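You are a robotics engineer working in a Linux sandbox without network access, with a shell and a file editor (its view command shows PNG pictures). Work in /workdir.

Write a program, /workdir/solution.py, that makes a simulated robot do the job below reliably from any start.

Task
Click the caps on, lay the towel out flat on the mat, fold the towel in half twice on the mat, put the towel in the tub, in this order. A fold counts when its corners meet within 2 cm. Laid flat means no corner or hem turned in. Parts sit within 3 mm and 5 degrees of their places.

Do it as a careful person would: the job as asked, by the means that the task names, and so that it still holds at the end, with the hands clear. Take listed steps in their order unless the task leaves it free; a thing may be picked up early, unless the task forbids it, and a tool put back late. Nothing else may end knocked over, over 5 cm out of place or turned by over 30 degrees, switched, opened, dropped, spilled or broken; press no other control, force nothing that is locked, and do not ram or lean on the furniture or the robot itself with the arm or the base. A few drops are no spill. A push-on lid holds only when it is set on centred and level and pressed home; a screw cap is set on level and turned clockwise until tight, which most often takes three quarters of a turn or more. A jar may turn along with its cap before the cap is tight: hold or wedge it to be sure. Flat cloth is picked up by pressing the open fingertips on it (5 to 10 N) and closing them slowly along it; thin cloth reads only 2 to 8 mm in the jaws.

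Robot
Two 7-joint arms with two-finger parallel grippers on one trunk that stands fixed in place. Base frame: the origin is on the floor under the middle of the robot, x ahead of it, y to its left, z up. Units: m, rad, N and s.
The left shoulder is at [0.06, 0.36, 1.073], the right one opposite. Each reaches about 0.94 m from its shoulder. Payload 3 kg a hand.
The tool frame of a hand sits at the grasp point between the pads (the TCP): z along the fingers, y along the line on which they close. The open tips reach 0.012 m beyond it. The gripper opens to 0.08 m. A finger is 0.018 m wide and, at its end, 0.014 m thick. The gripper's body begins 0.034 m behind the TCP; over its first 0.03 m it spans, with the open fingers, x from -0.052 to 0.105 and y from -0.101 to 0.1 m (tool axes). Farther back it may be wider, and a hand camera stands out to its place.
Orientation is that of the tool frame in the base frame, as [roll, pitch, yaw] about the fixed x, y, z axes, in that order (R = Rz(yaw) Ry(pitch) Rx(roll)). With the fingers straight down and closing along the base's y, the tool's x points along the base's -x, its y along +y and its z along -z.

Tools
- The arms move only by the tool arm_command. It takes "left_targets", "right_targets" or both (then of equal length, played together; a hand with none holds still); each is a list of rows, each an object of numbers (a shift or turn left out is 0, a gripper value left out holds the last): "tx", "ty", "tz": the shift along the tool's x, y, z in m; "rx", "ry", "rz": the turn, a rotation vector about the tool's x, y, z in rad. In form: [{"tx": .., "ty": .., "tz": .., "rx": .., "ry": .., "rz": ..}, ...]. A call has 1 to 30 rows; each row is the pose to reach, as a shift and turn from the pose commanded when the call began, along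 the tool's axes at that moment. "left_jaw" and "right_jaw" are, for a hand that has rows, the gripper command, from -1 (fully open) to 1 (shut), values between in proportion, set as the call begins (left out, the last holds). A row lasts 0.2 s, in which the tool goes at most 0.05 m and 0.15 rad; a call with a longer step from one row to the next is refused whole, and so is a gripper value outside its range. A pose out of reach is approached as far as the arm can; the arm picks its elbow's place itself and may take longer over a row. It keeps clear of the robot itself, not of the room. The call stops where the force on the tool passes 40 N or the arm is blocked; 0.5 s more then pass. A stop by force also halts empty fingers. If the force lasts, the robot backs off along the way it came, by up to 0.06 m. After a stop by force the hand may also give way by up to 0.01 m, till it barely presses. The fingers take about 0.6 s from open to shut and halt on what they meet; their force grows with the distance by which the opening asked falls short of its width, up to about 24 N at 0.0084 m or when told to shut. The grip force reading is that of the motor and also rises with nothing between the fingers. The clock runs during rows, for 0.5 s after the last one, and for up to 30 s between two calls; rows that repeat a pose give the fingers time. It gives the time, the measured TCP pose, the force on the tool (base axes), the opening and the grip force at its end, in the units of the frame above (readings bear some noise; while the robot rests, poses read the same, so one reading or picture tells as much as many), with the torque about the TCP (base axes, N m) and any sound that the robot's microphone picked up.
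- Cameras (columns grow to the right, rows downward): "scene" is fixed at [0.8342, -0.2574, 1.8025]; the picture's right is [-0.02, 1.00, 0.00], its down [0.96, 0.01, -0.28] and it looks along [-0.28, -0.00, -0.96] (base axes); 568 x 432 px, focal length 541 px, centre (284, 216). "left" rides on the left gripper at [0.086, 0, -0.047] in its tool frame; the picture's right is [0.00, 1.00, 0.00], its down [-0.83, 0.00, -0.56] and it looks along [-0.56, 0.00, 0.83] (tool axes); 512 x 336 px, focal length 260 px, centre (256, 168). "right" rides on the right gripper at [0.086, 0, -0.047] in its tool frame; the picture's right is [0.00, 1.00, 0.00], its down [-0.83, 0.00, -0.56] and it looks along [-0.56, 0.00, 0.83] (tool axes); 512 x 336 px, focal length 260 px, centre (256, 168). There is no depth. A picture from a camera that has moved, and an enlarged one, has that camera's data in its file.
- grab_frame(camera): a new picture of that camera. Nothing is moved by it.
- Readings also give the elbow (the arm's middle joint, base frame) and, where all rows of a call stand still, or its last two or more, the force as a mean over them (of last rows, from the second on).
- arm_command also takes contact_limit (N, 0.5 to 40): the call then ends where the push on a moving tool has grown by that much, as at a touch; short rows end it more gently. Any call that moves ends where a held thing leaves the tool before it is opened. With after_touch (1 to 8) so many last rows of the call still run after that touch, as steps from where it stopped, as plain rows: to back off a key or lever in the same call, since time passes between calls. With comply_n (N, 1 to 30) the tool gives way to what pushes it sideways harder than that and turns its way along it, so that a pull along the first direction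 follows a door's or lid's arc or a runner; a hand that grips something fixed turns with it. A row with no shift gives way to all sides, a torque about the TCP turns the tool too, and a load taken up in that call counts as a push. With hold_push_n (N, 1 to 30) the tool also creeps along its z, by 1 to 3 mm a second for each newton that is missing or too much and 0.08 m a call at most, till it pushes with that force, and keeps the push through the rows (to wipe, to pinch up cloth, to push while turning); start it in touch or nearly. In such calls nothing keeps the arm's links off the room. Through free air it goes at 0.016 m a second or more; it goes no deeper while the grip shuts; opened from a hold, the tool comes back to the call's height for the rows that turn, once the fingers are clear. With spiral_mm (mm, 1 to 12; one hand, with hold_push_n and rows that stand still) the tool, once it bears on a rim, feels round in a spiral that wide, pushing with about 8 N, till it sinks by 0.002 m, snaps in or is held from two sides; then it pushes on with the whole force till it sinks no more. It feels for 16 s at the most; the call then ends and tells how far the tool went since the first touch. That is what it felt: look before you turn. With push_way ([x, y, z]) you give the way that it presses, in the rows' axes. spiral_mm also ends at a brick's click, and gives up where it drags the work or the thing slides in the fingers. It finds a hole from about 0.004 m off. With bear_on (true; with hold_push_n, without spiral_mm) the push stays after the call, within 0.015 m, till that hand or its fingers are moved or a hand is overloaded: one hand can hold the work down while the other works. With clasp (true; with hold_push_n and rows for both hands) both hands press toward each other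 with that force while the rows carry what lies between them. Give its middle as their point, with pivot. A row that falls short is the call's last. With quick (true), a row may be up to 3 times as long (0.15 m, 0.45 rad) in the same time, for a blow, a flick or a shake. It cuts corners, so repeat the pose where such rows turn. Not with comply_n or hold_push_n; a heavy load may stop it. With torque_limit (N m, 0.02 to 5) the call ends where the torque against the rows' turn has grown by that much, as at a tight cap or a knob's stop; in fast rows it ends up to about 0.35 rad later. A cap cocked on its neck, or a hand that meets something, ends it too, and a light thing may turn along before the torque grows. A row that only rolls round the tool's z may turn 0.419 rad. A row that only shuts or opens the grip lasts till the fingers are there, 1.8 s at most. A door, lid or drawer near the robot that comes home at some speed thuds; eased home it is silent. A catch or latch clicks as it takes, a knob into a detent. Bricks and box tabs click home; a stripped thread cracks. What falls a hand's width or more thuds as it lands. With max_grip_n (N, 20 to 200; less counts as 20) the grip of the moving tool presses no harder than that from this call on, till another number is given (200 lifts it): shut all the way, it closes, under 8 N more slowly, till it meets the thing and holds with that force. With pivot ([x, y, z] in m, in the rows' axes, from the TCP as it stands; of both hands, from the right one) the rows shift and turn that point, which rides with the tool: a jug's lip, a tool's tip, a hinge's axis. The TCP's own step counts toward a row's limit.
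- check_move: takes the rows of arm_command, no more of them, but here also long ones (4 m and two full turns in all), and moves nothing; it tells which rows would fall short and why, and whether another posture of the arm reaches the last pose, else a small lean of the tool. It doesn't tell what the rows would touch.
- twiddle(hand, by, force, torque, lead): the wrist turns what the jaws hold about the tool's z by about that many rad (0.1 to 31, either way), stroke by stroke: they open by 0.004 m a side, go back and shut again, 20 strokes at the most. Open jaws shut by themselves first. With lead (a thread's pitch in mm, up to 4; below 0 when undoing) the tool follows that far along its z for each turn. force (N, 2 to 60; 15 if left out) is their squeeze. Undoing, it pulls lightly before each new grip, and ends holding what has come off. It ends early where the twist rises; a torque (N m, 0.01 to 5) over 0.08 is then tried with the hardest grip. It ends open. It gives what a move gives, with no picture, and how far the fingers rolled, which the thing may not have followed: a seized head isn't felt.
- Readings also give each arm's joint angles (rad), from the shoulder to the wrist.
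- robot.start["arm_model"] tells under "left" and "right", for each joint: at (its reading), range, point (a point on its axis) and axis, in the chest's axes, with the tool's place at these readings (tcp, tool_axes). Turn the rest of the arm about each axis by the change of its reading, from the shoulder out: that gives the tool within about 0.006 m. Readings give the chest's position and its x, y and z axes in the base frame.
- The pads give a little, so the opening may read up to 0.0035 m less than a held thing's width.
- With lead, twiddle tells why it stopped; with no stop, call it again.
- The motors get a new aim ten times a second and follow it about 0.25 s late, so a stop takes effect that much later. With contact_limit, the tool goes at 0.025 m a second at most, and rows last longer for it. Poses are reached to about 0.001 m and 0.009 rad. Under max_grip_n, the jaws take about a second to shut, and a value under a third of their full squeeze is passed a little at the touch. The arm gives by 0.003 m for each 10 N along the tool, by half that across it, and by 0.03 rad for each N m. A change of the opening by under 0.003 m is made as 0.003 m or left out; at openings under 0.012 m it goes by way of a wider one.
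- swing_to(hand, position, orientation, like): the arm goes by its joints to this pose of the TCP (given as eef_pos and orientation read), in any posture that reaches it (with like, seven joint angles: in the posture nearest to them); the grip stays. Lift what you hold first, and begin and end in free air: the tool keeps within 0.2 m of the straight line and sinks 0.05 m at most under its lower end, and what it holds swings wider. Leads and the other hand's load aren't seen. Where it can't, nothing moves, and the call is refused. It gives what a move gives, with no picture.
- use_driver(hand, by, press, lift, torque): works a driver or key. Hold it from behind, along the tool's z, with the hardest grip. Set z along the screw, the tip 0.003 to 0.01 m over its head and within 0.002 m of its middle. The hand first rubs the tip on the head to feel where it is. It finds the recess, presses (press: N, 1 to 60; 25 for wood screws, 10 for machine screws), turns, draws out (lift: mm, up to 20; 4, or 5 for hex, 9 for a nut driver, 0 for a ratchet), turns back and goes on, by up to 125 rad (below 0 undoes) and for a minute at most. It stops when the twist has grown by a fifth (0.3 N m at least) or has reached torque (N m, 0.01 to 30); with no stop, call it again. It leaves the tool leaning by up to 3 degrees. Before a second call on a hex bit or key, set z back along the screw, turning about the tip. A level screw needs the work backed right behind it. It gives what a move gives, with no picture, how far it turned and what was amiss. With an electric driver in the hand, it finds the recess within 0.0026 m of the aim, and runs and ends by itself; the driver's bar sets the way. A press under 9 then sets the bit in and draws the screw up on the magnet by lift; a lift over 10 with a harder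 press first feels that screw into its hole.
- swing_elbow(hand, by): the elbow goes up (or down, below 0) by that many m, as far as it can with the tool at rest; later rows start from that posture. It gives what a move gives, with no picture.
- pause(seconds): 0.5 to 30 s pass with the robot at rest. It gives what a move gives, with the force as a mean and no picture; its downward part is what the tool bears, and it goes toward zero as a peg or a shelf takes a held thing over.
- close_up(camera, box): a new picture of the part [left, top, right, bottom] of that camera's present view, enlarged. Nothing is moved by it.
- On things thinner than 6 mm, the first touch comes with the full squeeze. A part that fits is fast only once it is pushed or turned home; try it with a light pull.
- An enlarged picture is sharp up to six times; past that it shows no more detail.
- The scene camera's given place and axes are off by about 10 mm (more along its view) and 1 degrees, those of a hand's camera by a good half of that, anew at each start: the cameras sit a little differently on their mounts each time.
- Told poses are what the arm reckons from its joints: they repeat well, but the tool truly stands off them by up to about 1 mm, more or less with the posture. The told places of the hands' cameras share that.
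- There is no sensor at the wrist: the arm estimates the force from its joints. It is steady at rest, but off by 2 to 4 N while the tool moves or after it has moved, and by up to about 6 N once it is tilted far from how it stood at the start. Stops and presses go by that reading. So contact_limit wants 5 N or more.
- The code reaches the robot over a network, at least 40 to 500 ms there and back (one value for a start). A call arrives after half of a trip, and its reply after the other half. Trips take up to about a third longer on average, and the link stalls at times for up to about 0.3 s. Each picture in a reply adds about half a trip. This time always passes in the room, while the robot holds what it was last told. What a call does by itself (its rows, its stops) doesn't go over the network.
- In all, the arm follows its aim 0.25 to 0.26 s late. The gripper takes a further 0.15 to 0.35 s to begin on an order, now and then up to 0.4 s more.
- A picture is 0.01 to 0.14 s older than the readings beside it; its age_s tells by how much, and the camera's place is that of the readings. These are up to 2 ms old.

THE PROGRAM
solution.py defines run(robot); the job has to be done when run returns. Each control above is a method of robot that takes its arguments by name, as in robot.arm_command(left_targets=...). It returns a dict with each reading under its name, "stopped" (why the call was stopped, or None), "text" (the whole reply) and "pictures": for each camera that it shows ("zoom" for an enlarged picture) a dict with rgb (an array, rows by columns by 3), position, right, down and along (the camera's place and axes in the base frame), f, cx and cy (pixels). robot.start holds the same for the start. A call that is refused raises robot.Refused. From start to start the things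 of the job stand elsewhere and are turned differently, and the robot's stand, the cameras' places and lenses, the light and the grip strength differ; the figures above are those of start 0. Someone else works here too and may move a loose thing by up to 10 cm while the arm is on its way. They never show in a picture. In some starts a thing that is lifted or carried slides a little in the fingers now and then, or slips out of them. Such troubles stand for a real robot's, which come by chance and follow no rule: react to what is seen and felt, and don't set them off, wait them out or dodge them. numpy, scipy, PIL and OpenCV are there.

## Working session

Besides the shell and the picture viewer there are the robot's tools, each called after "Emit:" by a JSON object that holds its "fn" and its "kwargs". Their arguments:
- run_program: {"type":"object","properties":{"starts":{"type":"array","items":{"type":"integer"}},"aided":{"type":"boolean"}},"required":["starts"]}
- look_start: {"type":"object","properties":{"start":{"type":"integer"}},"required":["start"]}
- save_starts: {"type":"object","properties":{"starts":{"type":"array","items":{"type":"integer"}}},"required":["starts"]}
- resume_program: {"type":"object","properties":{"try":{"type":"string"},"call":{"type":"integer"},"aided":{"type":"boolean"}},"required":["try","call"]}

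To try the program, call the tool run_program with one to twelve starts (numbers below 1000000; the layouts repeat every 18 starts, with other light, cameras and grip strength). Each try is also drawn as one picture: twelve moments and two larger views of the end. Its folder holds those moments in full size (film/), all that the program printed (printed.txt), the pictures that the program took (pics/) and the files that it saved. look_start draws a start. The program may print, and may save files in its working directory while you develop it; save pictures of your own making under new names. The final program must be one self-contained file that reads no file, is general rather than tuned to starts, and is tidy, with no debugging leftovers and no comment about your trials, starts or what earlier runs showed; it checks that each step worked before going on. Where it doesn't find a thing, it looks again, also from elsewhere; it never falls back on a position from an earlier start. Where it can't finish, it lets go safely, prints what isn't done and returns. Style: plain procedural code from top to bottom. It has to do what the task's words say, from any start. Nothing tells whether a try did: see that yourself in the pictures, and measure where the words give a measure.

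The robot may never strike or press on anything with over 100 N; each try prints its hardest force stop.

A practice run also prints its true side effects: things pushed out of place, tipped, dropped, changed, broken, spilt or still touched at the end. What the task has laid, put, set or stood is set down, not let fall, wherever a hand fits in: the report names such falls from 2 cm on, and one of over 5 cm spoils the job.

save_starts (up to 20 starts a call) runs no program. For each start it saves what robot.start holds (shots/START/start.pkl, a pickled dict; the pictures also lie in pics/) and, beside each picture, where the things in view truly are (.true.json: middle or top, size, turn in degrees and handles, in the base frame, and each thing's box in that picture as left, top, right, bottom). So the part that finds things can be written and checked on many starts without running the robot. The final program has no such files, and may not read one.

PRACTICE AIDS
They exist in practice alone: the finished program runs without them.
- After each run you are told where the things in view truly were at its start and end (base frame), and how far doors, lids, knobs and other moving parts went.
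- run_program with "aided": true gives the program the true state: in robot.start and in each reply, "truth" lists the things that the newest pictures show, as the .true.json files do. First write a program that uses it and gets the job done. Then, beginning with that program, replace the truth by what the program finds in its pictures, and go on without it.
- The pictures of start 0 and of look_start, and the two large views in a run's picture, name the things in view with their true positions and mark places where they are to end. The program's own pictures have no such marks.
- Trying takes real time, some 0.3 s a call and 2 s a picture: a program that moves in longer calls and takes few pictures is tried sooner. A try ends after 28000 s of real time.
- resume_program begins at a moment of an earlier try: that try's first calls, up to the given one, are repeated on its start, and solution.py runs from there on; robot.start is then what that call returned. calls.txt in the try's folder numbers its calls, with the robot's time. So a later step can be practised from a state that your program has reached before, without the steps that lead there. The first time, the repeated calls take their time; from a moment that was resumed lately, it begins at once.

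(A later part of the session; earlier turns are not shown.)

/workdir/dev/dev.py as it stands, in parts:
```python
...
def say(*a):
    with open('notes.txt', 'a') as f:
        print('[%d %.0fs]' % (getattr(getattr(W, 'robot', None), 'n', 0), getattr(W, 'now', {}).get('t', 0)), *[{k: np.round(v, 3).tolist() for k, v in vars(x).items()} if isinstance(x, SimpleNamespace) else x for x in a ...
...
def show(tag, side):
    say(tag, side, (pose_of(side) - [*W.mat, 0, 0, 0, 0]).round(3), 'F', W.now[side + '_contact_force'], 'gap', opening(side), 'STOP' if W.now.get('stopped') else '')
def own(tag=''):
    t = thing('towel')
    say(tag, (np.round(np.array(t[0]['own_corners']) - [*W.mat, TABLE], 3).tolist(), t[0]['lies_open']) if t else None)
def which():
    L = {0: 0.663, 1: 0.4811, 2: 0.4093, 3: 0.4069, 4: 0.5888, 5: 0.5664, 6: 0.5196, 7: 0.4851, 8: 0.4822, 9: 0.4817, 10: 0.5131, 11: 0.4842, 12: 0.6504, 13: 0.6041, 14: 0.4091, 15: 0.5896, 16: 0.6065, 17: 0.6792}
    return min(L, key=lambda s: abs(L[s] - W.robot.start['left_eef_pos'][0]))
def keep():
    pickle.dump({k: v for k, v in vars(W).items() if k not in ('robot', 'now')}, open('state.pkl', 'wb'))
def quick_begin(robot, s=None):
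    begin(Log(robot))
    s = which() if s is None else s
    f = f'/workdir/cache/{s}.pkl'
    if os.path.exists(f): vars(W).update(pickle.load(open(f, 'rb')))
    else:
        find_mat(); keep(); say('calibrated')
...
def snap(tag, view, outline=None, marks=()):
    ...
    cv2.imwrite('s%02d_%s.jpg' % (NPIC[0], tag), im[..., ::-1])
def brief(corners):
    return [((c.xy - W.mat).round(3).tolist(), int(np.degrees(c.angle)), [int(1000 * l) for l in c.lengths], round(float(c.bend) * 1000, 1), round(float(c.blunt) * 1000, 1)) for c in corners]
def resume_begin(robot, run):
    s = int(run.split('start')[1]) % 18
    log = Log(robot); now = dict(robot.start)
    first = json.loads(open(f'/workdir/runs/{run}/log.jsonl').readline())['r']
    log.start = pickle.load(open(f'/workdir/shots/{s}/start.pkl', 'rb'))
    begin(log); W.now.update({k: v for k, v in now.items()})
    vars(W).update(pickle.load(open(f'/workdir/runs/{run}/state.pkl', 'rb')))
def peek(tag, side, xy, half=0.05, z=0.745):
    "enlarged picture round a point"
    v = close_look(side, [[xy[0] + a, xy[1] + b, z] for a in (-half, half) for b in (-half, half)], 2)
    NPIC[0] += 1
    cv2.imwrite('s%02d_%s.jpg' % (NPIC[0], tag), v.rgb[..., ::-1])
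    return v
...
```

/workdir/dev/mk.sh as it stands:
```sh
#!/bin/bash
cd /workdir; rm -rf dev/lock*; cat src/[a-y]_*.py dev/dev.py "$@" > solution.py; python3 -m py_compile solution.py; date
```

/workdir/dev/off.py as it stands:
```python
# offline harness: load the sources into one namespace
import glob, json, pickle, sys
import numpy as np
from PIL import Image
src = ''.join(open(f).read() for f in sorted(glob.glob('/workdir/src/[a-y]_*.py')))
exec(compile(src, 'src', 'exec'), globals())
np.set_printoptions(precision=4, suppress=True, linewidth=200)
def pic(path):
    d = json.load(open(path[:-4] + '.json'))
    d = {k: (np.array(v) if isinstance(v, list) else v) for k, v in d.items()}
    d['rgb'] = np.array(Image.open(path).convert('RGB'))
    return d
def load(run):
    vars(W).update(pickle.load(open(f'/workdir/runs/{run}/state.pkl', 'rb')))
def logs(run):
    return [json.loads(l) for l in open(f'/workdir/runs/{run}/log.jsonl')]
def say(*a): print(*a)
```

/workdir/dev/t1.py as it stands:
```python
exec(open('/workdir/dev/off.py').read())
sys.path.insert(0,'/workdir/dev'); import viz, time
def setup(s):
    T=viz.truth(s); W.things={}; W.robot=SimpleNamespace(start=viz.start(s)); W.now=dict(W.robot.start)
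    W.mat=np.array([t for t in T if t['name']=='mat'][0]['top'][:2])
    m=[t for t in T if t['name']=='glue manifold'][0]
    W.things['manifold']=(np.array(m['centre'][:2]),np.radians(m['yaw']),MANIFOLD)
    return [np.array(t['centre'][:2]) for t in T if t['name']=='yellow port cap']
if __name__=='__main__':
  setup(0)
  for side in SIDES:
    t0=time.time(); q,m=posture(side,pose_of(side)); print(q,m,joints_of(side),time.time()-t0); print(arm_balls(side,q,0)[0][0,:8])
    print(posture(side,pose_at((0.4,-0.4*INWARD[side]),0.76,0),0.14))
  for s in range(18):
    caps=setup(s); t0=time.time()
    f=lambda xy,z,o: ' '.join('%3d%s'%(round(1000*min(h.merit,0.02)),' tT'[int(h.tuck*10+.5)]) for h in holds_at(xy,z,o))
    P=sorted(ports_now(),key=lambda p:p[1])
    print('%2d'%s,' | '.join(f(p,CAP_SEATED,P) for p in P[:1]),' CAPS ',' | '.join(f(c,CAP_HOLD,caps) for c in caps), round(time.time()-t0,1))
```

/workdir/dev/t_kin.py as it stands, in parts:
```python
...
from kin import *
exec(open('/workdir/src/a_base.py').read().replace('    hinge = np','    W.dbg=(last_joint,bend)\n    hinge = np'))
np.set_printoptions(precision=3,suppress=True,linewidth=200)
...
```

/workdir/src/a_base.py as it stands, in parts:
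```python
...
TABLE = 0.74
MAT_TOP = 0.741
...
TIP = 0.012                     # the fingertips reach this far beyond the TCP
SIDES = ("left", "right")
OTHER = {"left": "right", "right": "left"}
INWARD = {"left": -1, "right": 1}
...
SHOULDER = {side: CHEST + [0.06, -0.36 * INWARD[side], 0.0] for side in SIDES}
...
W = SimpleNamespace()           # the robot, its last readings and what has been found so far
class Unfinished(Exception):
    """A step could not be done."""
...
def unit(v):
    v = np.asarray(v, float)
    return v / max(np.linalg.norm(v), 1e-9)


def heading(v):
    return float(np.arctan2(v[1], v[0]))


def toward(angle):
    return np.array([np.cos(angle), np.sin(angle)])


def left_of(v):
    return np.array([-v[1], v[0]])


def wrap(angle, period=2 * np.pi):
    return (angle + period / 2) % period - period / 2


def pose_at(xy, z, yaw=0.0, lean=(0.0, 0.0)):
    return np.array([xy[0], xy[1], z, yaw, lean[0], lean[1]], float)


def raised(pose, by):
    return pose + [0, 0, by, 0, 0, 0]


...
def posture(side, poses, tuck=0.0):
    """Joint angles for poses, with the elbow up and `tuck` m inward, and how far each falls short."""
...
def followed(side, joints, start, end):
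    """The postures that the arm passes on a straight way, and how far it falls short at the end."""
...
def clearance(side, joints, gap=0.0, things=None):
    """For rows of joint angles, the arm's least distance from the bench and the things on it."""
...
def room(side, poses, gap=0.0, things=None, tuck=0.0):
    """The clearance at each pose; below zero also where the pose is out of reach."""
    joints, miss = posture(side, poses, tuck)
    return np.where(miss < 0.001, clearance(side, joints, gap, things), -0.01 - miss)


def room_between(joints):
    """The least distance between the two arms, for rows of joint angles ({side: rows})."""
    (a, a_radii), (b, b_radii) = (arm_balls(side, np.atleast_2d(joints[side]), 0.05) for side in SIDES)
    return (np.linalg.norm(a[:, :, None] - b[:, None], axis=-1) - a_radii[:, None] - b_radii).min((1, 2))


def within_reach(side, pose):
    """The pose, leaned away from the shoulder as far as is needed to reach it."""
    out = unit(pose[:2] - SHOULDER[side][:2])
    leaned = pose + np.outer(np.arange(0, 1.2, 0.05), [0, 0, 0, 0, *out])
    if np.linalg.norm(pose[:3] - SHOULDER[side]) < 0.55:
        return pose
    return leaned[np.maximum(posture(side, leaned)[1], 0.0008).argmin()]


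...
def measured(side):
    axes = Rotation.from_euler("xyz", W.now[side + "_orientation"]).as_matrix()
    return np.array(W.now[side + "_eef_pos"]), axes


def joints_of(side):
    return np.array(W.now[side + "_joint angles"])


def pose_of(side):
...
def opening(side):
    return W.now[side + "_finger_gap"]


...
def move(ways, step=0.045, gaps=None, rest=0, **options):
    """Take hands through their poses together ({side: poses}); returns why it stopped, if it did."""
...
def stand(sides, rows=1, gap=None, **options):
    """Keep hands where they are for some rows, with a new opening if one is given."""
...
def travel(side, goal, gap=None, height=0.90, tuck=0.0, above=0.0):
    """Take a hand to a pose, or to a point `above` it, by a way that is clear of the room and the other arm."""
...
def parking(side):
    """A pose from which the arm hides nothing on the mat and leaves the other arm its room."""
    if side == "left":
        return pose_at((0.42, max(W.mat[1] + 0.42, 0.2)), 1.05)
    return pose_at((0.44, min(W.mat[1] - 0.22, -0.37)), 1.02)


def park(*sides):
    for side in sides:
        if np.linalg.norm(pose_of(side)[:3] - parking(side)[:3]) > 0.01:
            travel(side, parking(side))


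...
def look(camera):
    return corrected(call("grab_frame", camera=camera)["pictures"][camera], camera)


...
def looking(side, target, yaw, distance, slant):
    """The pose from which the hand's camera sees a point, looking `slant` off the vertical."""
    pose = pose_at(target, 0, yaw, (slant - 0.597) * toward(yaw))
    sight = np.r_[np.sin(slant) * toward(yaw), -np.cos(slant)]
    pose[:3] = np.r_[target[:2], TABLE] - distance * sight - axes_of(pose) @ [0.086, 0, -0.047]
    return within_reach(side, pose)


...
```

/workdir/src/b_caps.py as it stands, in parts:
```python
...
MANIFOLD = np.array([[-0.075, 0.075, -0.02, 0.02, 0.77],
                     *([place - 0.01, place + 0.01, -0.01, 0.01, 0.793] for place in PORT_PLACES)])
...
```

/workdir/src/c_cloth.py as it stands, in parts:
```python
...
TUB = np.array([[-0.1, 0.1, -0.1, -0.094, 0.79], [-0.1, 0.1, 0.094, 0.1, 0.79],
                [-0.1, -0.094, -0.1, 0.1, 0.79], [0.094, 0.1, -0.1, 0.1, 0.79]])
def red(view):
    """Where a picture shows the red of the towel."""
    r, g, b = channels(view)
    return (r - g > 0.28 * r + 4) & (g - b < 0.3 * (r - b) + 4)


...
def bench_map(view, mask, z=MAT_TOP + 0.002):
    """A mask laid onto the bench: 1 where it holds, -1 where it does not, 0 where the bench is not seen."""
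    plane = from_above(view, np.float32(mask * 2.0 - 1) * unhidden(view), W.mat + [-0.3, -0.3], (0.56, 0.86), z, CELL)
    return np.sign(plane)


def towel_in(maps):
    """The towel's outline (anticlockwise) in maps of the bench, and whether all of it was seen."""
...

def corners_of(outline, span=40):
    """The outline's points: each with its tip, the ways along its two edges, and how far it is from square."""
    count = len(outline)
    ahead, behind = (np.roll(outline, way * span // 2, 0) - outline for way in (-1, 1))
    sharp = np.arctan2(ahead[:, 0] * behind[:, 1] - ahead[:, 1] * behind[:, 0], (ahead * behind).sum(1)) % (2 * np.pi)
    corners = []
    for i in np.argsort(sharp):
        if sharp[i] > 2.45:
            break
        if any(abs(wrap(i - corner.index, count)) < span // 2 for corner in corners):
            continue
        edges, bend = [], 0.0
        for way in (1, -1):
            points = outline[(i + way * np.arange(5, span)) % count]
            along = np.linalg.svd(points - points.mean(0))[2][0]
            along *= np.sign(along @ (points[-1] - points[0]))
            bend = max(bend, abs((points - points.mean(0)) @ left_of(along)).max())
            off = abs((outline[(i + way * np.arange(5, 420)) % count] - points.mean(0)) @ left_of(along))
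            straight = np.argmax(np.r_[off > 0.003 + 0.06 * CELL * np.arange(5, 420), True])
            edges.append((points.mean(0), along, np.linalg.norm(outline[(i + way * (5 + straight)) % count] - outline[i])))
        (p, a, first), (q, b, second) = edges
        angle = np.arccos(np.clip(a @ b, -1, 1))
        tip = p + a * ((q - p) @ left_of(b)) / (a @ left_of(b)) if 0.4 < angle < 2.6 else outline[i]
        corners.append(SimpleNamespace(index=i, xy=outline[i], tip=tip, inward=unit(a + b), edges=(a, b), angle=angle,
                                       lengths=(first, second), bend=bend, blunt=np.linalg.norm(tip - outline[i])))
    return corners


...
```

View /workdir/pics/m.png

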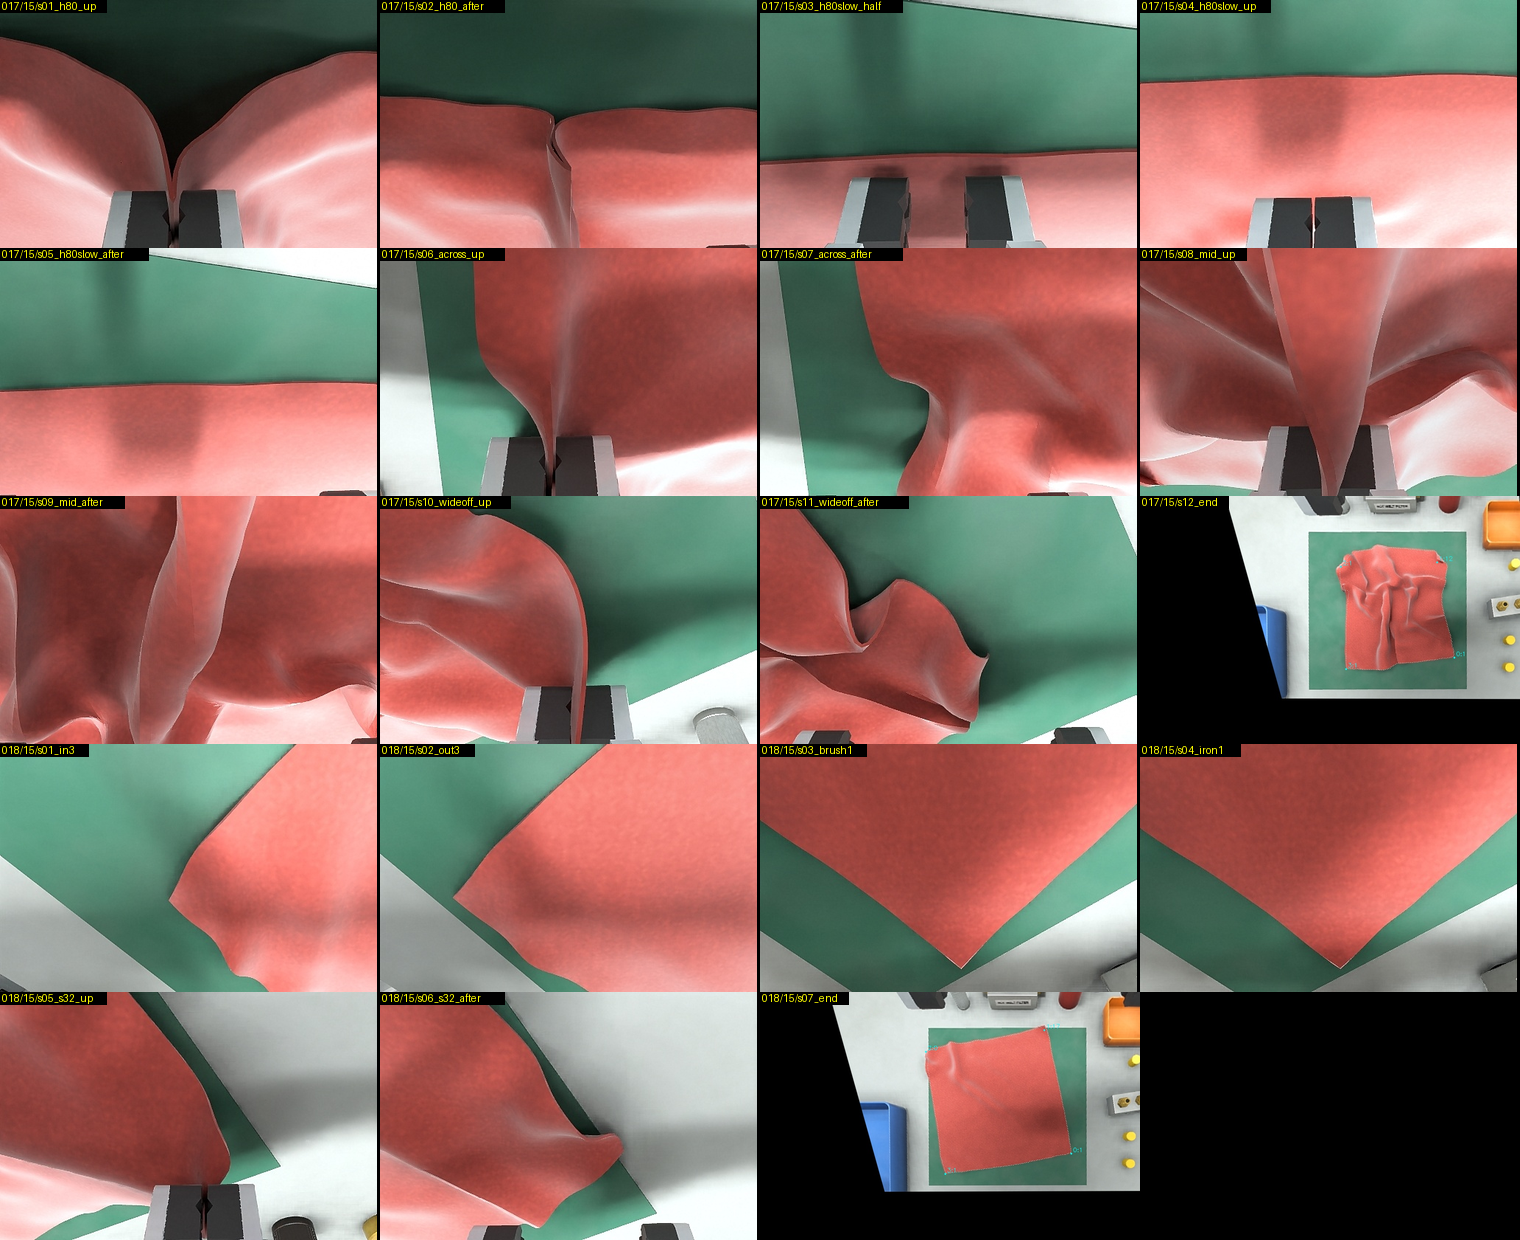

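```bash
cd /workdir && python3 - <<'EOF'
s=open('src/a_base.py').read()
s=s.replace('''def within_reach(side, pose):''','''def way_room(ways, starts):
    """The least room that the arms have on their ways ({side: poses}) from postures ({side: joints})."""
    paths, space = {side: joints_of(side) for side in SIDES}, 0.012
    for side, way in ways.items():
        path = [starts[side][None]]
        for start, end in zip(way, way[1:]):
            leg, miss = followed(side, path[-1][-1], start, end)
            path.append(leg[np.linspace(0, len(leg) - 1, 7, dtype=int)[1:]])
            space = min(space, 0.012 - 3 * max(miss - 0.002, 0))
        paths[side] = np.vstack(path)
        space = min(space, clearance(side, paths[side], 0.03).min())
    return min(space, room_between(paths).min())


def within_reach(side, pose):''')
open('src/a_base.py','w').write(s)

s=open('src/c_cloth.py').read()
s=s[:s.index("def corners_of(outline")]
s+='''def corners_of(outline):
    """The points of an outline, each with its way inward and how much it is like a flat corner (0 to 1)."""
    count = len(outline)
    ahead, behind = (np.roll(outline, way * 22, 0) - outline for way in (-1, 1))
    angles = np.arctan2(ahead[:, 0] * behind[:, 1] - ahead[:, 1] * behind[:, 0], (ahead * behind).sum(1)) % (2 * np.pi)
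    corners = []
    for i in np.argsort(angles)[:np.sum(angles < 2.45)]:
        if all(abs(wrap(i - corner.index, count)) > 24 for corner in corners):
            (p, a, first), (q, b, second) = (line_through(outline[(i + way * np.arange(8, 55)) % count]) for way in (1, -1))
            blunt = np.hypot((outline[i] - p) @ left_of(a), (outline[i] - q) @ left_of(b))
            flaws = np.array([a @ b / 0.2, max(first, second) / 0.0028, blunt / 0.007])
            corners.append(SimpleNamespace(index=i, xy=outline[i], inward=unit(a + b), square=np.exp(-flaws @ flaws)))
    return corners


def line_through(points):
    """The middle and the direction of a run of points, and how far they stray from that line."""
    middle = points.mean(0)
    along = np.linalg.svd(points - middle, full_matrices=False)[2][0]
    return middle, along * np.sign(along @ (points[-1] - points[0])), abs((points - middle) @ left_of(along)).max()


def frame_of(outline):
    """The four points where the straight sides of a roughly oblong outline would meet, anticlockwise."""
    box = cv2.boxPoints(cv2.minAreaRect(np.float32(outline))).astype(float)
    box = box[np.argsort([heading(point - box.mean(0)) for point in box])]
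    for reach in (0.02, 0.005):
        lines = []
        for a, b in zip(box, np.roll(box, -1, 0)):
            part = (outline - a) @ (b - a) / ((b - a) @ (b - a))
            near = (abs(part - 0.5) < 0.36) & (abs((outline - a) @ left_of(unit(b - a))) < reach)
            lines.append(line_through(outline[near] if near.sum() > 20 else np.array([a, b]))[:2])
        box = np.array([p + a * ((q - p) @ left_of(b)) / (a @ left_of(b)) for (p, a), (q, b) in zip(lines[-1:] + lines, lines)])
    return box


def area_of(outline):
    return cv2.contourArea(np.float32(outline))


def towel_view(side):
    """A new picture of a hand's camera, and its map of the towel."""
    view = look(side)
    W.view = view
    return bench_map(view, red(view))


def see_towel():
    """Look at the towel from two places or more, beginning where it was left; returns its outline."""
    maps = []
    for turn in range(8):
        side = "left" if W.towel[1] > W.mat[1] + 0.25 else "right"
        aim = np.clip(W.towel + [0.02, 0.08 * (-1) ** turn], W.mat - [0.2, 0.15], W.mat + [0.15, 0.36])
        park(OTHER[side])
        travel(side, looking(side, aim, 0.0, 0.40 + 0.02 * (turn // 2), 0.3), 0.08)
        maps.append(towel_view(side))
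        outline, whole = towel_in(maps)
        if outline is None:
            W.towel, maps = W.mat + [(0.1, 0.35), (0.0, 0.0), (-0.1, 0.3)][turn % 3], []
            continue
        W.towel = (outline.min(0) + outline.max(0)) / 2
        if len(maps) > (1 if whole else 3):
            return outline
    raise Unfinished("the towel was not found")


# ---------------------------------------------------------------- handling cloth

TOWEL_SIDE = 0.29
TOUCH = MAT_TOP + TIP + 0.0015  # height of the TCP with the fingertips on one layer of cloth
PINCH_GAP = 0.045


def in_yaw_range(side, xy, yaw):
    """The same turn of the hand, as the angle that the wrist can make at a place."""
    middle = heading(xy - SHOULDER[side][:2]) + 0.78 * INWARD[side]
    return middle + wrap(yaw - middle)


def low_poses(side, xy, closing, turns, gap):
    """Poses with the fingertips on the cloth that close about along a direction, the best first."""
    poses, costs = [], []
    for turn, half, lean in itertools.product(turns, (0.5, -0.5), (0.0, 0.2, -0.2, 0.4, -0.4, -0.6, -0.8)):
        yaw = in_yaw_range(side, xy, heading(closing) + turn + half * np.pi)
        poses.append(pose_at(xy, TOUCH + 0.006 * abs(lean), yaw, lean * toward(yaw)))
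        costs.append(0.005 * abs(turn) + 0.004 * abs(lean) + 0.001 * abs(yaw))
    space = room(side, np.array(poses), gap)
    best = []
    for i in np.argsort(costs - np.minimum(space, 0.01)):
        if space[i] > 0.002 and all(abs(poses[i][3] - pose[3]) > 0.1 for pose in best):
            best.append(poses[i])
    return best


def pinch_poses(side, corner):
    return low_poses(side, corner.xy + 0.016 * corner.inward, corner.inward, (0.0, 0.35, -0.35, 0.7, -0.7), PINCH_GAP)


def holds_cloth(side):
    return 0.0012 < opening(side) < 0.03


def touch_down(side, pose, force):
    """Lower the fingertips until they bear on what lies at a pose, and press with about that force."""
    for limit in (5, 8):
        move({side: raised(pose, -0.008)}, step=0.003, contact_limit=limit)
        if pose_of(side)[2] < pose[2] + 0.0025:
            break
    move({side: raised(pose_of(side), -0.0003 * force)})


def pinch(side, corner, pose, tuck=0.0):
    """Press the open fingertips on a corner and close them along it; tells whether they hold cloth."""
    travel(side, pose, PINCH_GAP, 0.86, tuck, 0.06)
    for deeper in (0.0, 0.005, 0.01):
        outline, _ = towel_in([towel_view(side)])
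        if outline is None or np.linalg.norm(outline - corner.xy, axis=1).min() > 0.03:
            return False
        shifts = [seen.xy - corner.xy for seen in corners_of(outline) if seen.inward @ corner.inward > 0.7]
        shift = min([shift for shift in shifts if np.linalg.norm(shift) < 0.04] or [np.zeros(2)], key=np.linalg.norm)
        aim = pose + [*(shift + deeper * corner.inward), 0, 0, 0, 0]
        if room(side, aim, PINCH_GAP, tuck=tuck)[0] < 0:
            return False
        move({side: raised(aim, 0.025)}, gaps={side: PINCH_GAP + 2 * deeper})
        touch_down(side, aim, 6)
        stand([side], 3, 0.0, hold_push_n=7, push_way=(-measured(side)[1][2]).tolist(), max_grip_n=20)
        show('pinch %s %s' % (shift.round(3), deeper), side)
        move({side: raised(pose_of(side), 0.008) + [*(0.015 * corner.inward * holds_cloth(side)), 0, 0, 0, 0]})
        if holds_cloth(side):
            return True
        move({side: raised(pose, 0.06)}, gaps={side: PINCH_GAP})
    return False


def let_go(*sides):
    stand(sides, 2, 0.035)
    move({side: raised(pose_of(side), 0.07) for side in sides}, step=0.03)


def carry(ways, **options):
    """Move hands that hold the towel; if that fails, put down what they still hold. Tells whether it worked."""
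    stopped = move(ways, **options)
    if not stopped and all(map(holds_cloth, ways)):
        return True
    say('CARRY FAILED', stopped)
    for z in (None, 0.79):
        move({side: within_reach(side, pose_at(W.mat + [-0.05, 0.03 - 0.11 * INWARD[side]], z or max(pose_of(side)[2], 0.86),
                                               pose_of(side)[3])) for side in ways})
    let_go(*ways)
    return False


# ---------------------------------------------------------------- spreading the towel

def one_hand_way(side, grip, start, end, yaw):
    """From a grip up till the towel hangs over `start`, and from there down onto the bench toward `end`."""
    steps = [(grip[:2] + 0.03 * unit(W.towel - grip[:2]), 0.82, grip[3]), (W.towel, 1.0, (grip[3] + yaw) / 2),
             (W.towel, 1.16, yaw), (start, 1.16, yaw)]
    steps += [(start + part * (end - start), z, yaw) for part, z in ((0.2, 1.10), (0.5, 0.98), (0.85, 0.85), (1.0, 0.775))]
    return [grip] + [within_reach(side, pose_at(*step)) for step in steps]


def hang_by_one(corners):
    """Hang the towel from the first of some corners that can be had, and draw it out on the bench."""
    for corner, side in itertools.product(corners, SIDES):
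        lines = [((-0.02, -0.03), (0.12, 0.38)), ((-0.14, 0.0), (0.13, 0.33)), ((0.12, 0.3), (-0.13, -0.06))]
        for grip, line, yaw in itertools.product(pinch_poses(side, corner)[:2], W.mat + lines, (-0.4, 0.4, -1.2)):
            way = one_hand_way(side, grip, *line, yaw)
            park(OTHER[side])
            if way_room({side: way}, {side: posture(side, grip)[0][0]}) > 0.002:
                snap('one', W.view, None, [corner.xy])
                if pinch(side, corner, grip) and carry({side: way[1:5]}, rest=3) and carry({side: way[5:]}, step=0.035):
                    let_go(side)
                    W.towel = line.mean(0)
                return
    raise Unfinished("no part of the towel is within reach")


def two_hand_ways(grips, span, style):
    """From two grips up till the towel hangs between the hands (to the fifth pose), and down onto the mat."""
    line, middle = grips["left"][:2] - grips["right"][:2], (grips["left"][:2] + grips["right"][:2]) / 2
    angle, ways = wrap(heading(line) - np.pi / 2), {}
    first, last = (W.mat + [x, style.y] for x in style.x)
    way = np.sign(last[0] - first[0])
    for side, grip in grips.items():
        out = -INWARD[side]
        hanging = grip[3] - angle + wrap(np.pi / 2 - grip[3] + angle, np.pi)
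        steps = [(middle, 0.82, 0.0, 0), *((middle + part * (W.mat + [0.0, style.y] - middle), z, part, 1)
                                           for part, z in ((0.33, 0.95), (0.67, 1.06), (1.0, 1.07)))]
        poses = [pose_at(xy + out * np.linalg.norm(line) / 2 * toward(np.pi / 2 + angle * (1 - part)), z,
                         grip[3] + part * (hanging - grip[3]), (0, -out * style.lean * leaning)) for xy, z, part, leaning in steps]
        for xy, z, part in ((first, 1.06, 0), (first + [0.04 * way, 0], 1.0, 0), (last - [0.09 * way, 0], 0.85, 0.7), (last, TOUCH + 0.01, 1)):
            poses.append(pose_at(xy + [0, out * span / 2], z, hanging + part * out * way * style.turn,
                                 (0, -out * style.lean * (1 - part))))
        ways[side] = [grip] + [within_reach(side, pose) for pose in poses]
    return ways


def lay_styles(by_hem):
    """Ways to draw the hanging towel onto the mat, the best first."""
    runs = [(-0.19, 0.125), (-0.15, 0.125), (0.14, -0.13)] if by_hem else [(-0.19, 0.1), (-0.14, 0.11), (0.13, -0.14)]
    return [SimpleNamespace(x=x, y=0.01 if by_hem else 0.03, lean=lean, turn=turn)
            for x in runs for lean in (0.0, 0.45) for turn in (np.pi / 4, 0.0)]


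def stretch():
    """Draw the hands apart until the cloth between them is taut; returns their distance."""
    here = {side: pose_of(side) for side in SIDES}
    line = here["left"][:2] - here["right"][:2]
    more = (0.39 - np.linalg.norm(line)) * unit(line)
    move({side: here[side] - [*(INWARD[side] * more / 2), 0, 0, 0, 0] for side in SIDES}, step=0.004, contact_limit=5)
    return np.linalg.norm(pose_of("left")[:3] - pose_of("right")[:3])


def pairs_of(outline, corners):
    """Pairs of corners (for the left and the right hand) from which the towel may fall open, the best first."""
    pairs = []
    for a, b in itertools.permutations(corners, 2):
        span, angle = np.linalg.norm(a.xy - b.xy), abs(wrap(heading(a.xy - b.xy) - np.pi / 2))
        if span < 0.19 or angle > 2.0:
            continue
        off = (outline - b.xy) @ left_of(unit(a.xy - b.xy))
        bulge = min(off.max(), -off.min())
        by_hem = abs(span - TOWEL_SIDE + 0.01) < 0.03 and bulge < 0.02
        again = len(W.held) and max(np.linalg.norm(W.held - corner.xy, axis=1).min() for corner in (a, b)) < 0.05
        merit = (min(span, 0.33) - 3 * bulge - 0.02 * angle - 0.2 * again
                 + (0.15 if by_hem else 0.03) * (a.square + b.square))
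        pairs.append(SimpleNamespace(corners={"left": a, "right": b}, span=span, by_hem=by_hem, merit=merit))
    return sorted((pair for pair in pairs if pair.merit > 0.12), key=lambda pair: -pair.merit)


def plan_two_hands(pair):
    """Grips, the right elbow's tuck and a way of laying for which the arms have room, or None."""
    options = {side: pinch_poses(side, pair.corners[side]) for side in SIDES}
    choices = sorted(itertools.product(*(range(len(options[side])) for side in SIDES)), key=sum)
    tried = 0
    for choice, tuck in itertools.product(choices, (0.0, 0.12)):
        grips = {side: options[side][i] for side, i in zip(SIDES, choice)}
        starts = {side: posture(side, grips[side], tuck * (side == "right"))[0][0] for side in SIDES}
        if room_between(starts)[0] < 0.02 or tried == 6:
            continue
        tried += 1
        for style in lay_styles(pair.by_hem):
            if way_room(two_hand_ways(grips, pair.span - 0.02 * pair.by_hem, style), starts) > 0.002:
                return grips, tuck, style
    return None


def hang_by_two(pair, grips, tuck, style):
    """Hang the towel from two corners, stretch it and draw it down onto the mat."""
    park("right")
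    if not (pinch("left", pair.corners["left"], grips["left"]) and pinch("right", pair.corners["right"], grips["right"], tuck)):
        return let_go(*SIDES)
    grips, W.towel = {side: pose_of(side) for side in SIDES}, W.mat
    if not carry({side: way[1:5] for side, way in two_hand_ways(grips, pair.span, style).items()}):
        return
    span = stretch() - 0.005
    look('scene'); own('hang %.3f' % span)
    starts, options = {side: joints_of(side) for side in SIDES}, []
    for style in [style] + lay_styles(span < TOWEL_SIDE - 0.005):
        ways = {side: [pose_of(side)] + way[5:] for side, way in two_hand_ways(grips, span, style).items()}
        options.append((min(way_room(ways, starts), 0.002), ways))
        if options[-1][0] == 0.002:
            break
    space, ways = max(options, key=lambda option: option[0])
    say('lay', space, style)
    if carry({side: way[1] for side, way in ways.items()}, rest=3) and carry({side: way[2:] for side, way in ways.items()}, step=0.03):
        W.held = np.array([way[-1][:2] for way in ways.values()])
        let_go(*SIDES)


def smooth_corner(tip, inward, layers=1):
    """Brush a turned-up tip outward, press it flat, and rub it in and out to free a tucked one."""
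    for side in ("right", "left"):
        poses = low_poses(side, tip + 0.012 * inward, inward, (0.0, np.pi / 2, 0.8, -0.8), 0.0)
        if poses:
            break
    else:
        return
    pose, step = raised(poses[0], 0.002 * (layers - 1)), np.r_[inward, 0, 0, 0, 0]
    park(OTHER[side])
    travel(side, pose + 0.045 * step, 0.0, 0.84, above=0.035)
    peek('before', side, tip, 0.035)
    move({side: [raised(pose + 0.045 * step, 0.0025), raised(pose, 0.0025)]}, step=0.012)
    touch_down(side, pose, 4)
    pressed = pose_of(side)
    move({side: [pressed + 0.012 * step, pressed]}, step=0.005); show('rubbed', side)
    move({side: raised(pressed, 0.04)})
    peek('after', side, tip, 0.035); own()


def spread_towel():
    """Lay the towel out flat on the mat; returns its corners."""
    W.held, smoothed, best, stalled = [], 0, 0.0, 0
    for _ in range(W.rounds):
        outline = see_towel()
        corners, frame, cover = corners_of(outline), frame_of(outline), area_of(outline) / TOWEL_SIDE ** 2
        sides = np.linalg.norm(frame - np.roll(frame, 1, 0), axis=1)
        lacking = np.linalg.norm(outline - frame[:, None], axis=-1).min(1)
        say('SEEN %.3f' % cover, sides.round(3), lacking.round(3), brief(corners)); own()
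        if cover > 0.93 and abs(sides - TOWEL_SIDE).max() < 0.014 and lacking.max() < 0.04 and smoothed < 3:
            snap('flat', W.view, outline, frame)
            if lacking.max() < 0.005:
                return frame
            smoothed += 1
            for tip in frame[lacking >= 0.005]:
                smooth_corner(tip, unit(frame.mean(0) - tip))
            continue
        smoothed, stalled, best = 0, 0 if cover > best + 0.03 else stalled + 1, max(best, cover)
        pairs = pairs_of(outline, corners) if np.linalg.norm(outline.max(0) - outline.min(0)) > 0.33 and stalled < 3 else []
        for pair in pairs[:4]:
            plan = plan_two_hands(pair)
            say('pair %.3f %.3f' % (pair.merit, pair.span), pair.by_hem, plan and plan[1:])
            if plan:
                snap('two', W.view, outline, [c.xy for c in pair.corners.values()])
                hang_by_two(pair, *plan)
                break
        else:
            hang_by_one(sorted(corners, key=lambda corner: -corner.square - 3 * np.linalg.norm(corner.xy - W.towel)))
            W.held, best, stalled = [], 0.0, 0
    outline = see_towel(); snap('last', W.view, outline)
    raise Unfinished("the towel does not lie flat")
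'''
open('src/c_cloth.py','w').write(s)
s=open('dev/dev.py').read()
s=s[:s.index("def brief(")]+'''def brief(corners):
    return ' '.join('(%d,%d:%d)' % (*((c.xy - W.mat) * 1000), c.square * 100) for c in corners)
'''+s[s.index("def resume_begin"):]
s=s.replace("def keep():\n    pickle.dump({k: v for k, v in vars(W).items() if k not in ('robot', 'now')}","def keep():\n    pickle.dump({k: v for k, v in vars(W).items() if k not in ('robot', 'now', 'view')}")
s=s.replace("say(tag, (np.round(np.array(t[0]['own_corners']) - [*W.mat, TABLE], 3).tolist(), t[0]['lies_open']) if t else None)",
 "say('true', tag, ' '.join('(%d,%d,%d)' % tuple(c) for c in np.round((np.array(t[0]['own_corners']) - [*W.mat, TABLE]) * 1000)) + ' open %s' % t[0]['lies_open'] if t else None)")
open('dev/dev.py','w').write(s)
EOF
cat > dev/y1.py <<'EOF'
def true_things():
    m = [t for t in viz_truth() if t['name'] == 'glue manifold'][0]
    W.things['manifold'] = (np.array(m['centre'][:2]), np.radians(m['yaw']), MANIFOLD)
    W.things['tub'] = (W.mat + [-0.1, 0.325], 0.0, TUB)
def viz_truth():
    return [t for c in ('scene', 'left', 'right') for t in json.load(open(f'/workdir/shots/{which()}/pics/000_{c}.true.json'))['things']]
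def run(robot):
    quick_begin(robot); true_things()
    W.towel = W.mat + [0.12, 0.33]; W.rounds = 6
    try: spread_towel()
    except Unfinished as e: say('UNFINISHED', e)
    keep()
EOF
cat > dev/t6.py <<'EOF'
exec(open('/workdir/dev/t1.py').read().split("if __name__")[0])
for s in (1,17,10,4,15,0,9):
    setup(s); W.things['tub']=(W.mat+[-0.1,0.325],0.0,TUB); W.towel=W.mat
    for side in SIDES: W.now[side+'_joint angles']=posture(side,parking(side))[0][0]
    C=lambda x,y,a: SimpleNamespace(xy=W.mat+[x,y],inward=toward(a),square=1)
    for name,a,b,hem in (('kite',C(0.12,0.39,-1.8),C(0.15,0.09,2.3),False),('kite2',C(0.12,0.39,-1.8),C(-0.01,0.11,0.5),False),('BC',C(-0.12,0.02,0),C(0.06,-0.17,1.9),True),('CB',C(0.06,0.2,-1.9),C(-0.12,0.0,0),True),('near',C(-0.14,0.15,-0.78),C(-0.14,-0.135,0.78),True),('far',C(0.14,0.15,-2.36),C(0.14,-0.135,2.36),True)):
        t0=time.time(); p=plan_two_hands(SimpleNamespace(corners={'left':a,'right':b},span=np.linalg.norm(a.xy-b.xy),by_hem=hem))
        print(s,name,p and ([round(g[3],1) for g in p[0].values()],p[1],p[2].x,p[2].lean,round(p[2].turn,1)),round(time.time()-t0,1), '' if p else [len(pinch_poses(k,c)) for k,c in zip(SIDES,(a,b))])
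EOF
python3 dev/t6.py | sed 's/np.float64//g'
```

```text
1 kite None 19.4 [2, 9]
1 kite2 None 18.6 [2, 10]
1 BC None 0.1 [1, 1]
1 CB None 0.0 [0, 10]
1 near None 0.0 [0, 10]
1 far None 0.0 [0, 5]
17 kite None 21.4 [9, 9]
17 kite2 None 22.3 [9, 10]
17 BC None 1.0 [5, 8]
17 CB None 19.4 [2, 10]
17 near None 0.0 [0, 10]
17 far None 0.0 [0, 6]
10 kite None 21.7 [9, 9]
10 kite2 None 22.7 [9, 10]
10 BC None 0.4 [3, 5]
10 CB None 0.0 [0, 9]
10 near None 0.5 [2, 10]
10 far None 0.0 [0, 6]
4 kite ([(-0.2), (0.7)], 0.0, (-0.19, 0.1), 0.45, 0.0) 1.0 
4 kite2 None 18.6 [8, 10]
4 BC None 17.4 [3, 8]
4 CB None 17.3 [2, 10]
4 near None 0.5 [2, 10]
4 far None 0.0 [0, 5]
15 kite ([(-0.2), (0.7)], 0.0, (-0.14, 0.11), 0.0, 0.8) 1.3 
15 kite2 None 20.5 [7, 10]
15 BC None 1.8 [8, 9]
15 CB None 18.9 [6, 10]
15 near None 0.5 [2, 10]
15 far None 0.0 [0, 6]
0 kite None 21.9 [9, 9]
0 kite2 None 21.9 [9, 10]
0 BC None 1.7 [8, 9]
0 CB None 18.7 [4, 10]
0 near None 0.3 [1, 10]
0 far None 0.0 [0, 6]
9 kite None 20.8 [9, 9]
9 kite2 None 20.6 [9, 10]
9 BC None 1.4 [6, 9]
9 CB None 0.0 [0, 10]
9 near None 0.0 [0, 10]
9 far None 0.0 [0, 6]
```

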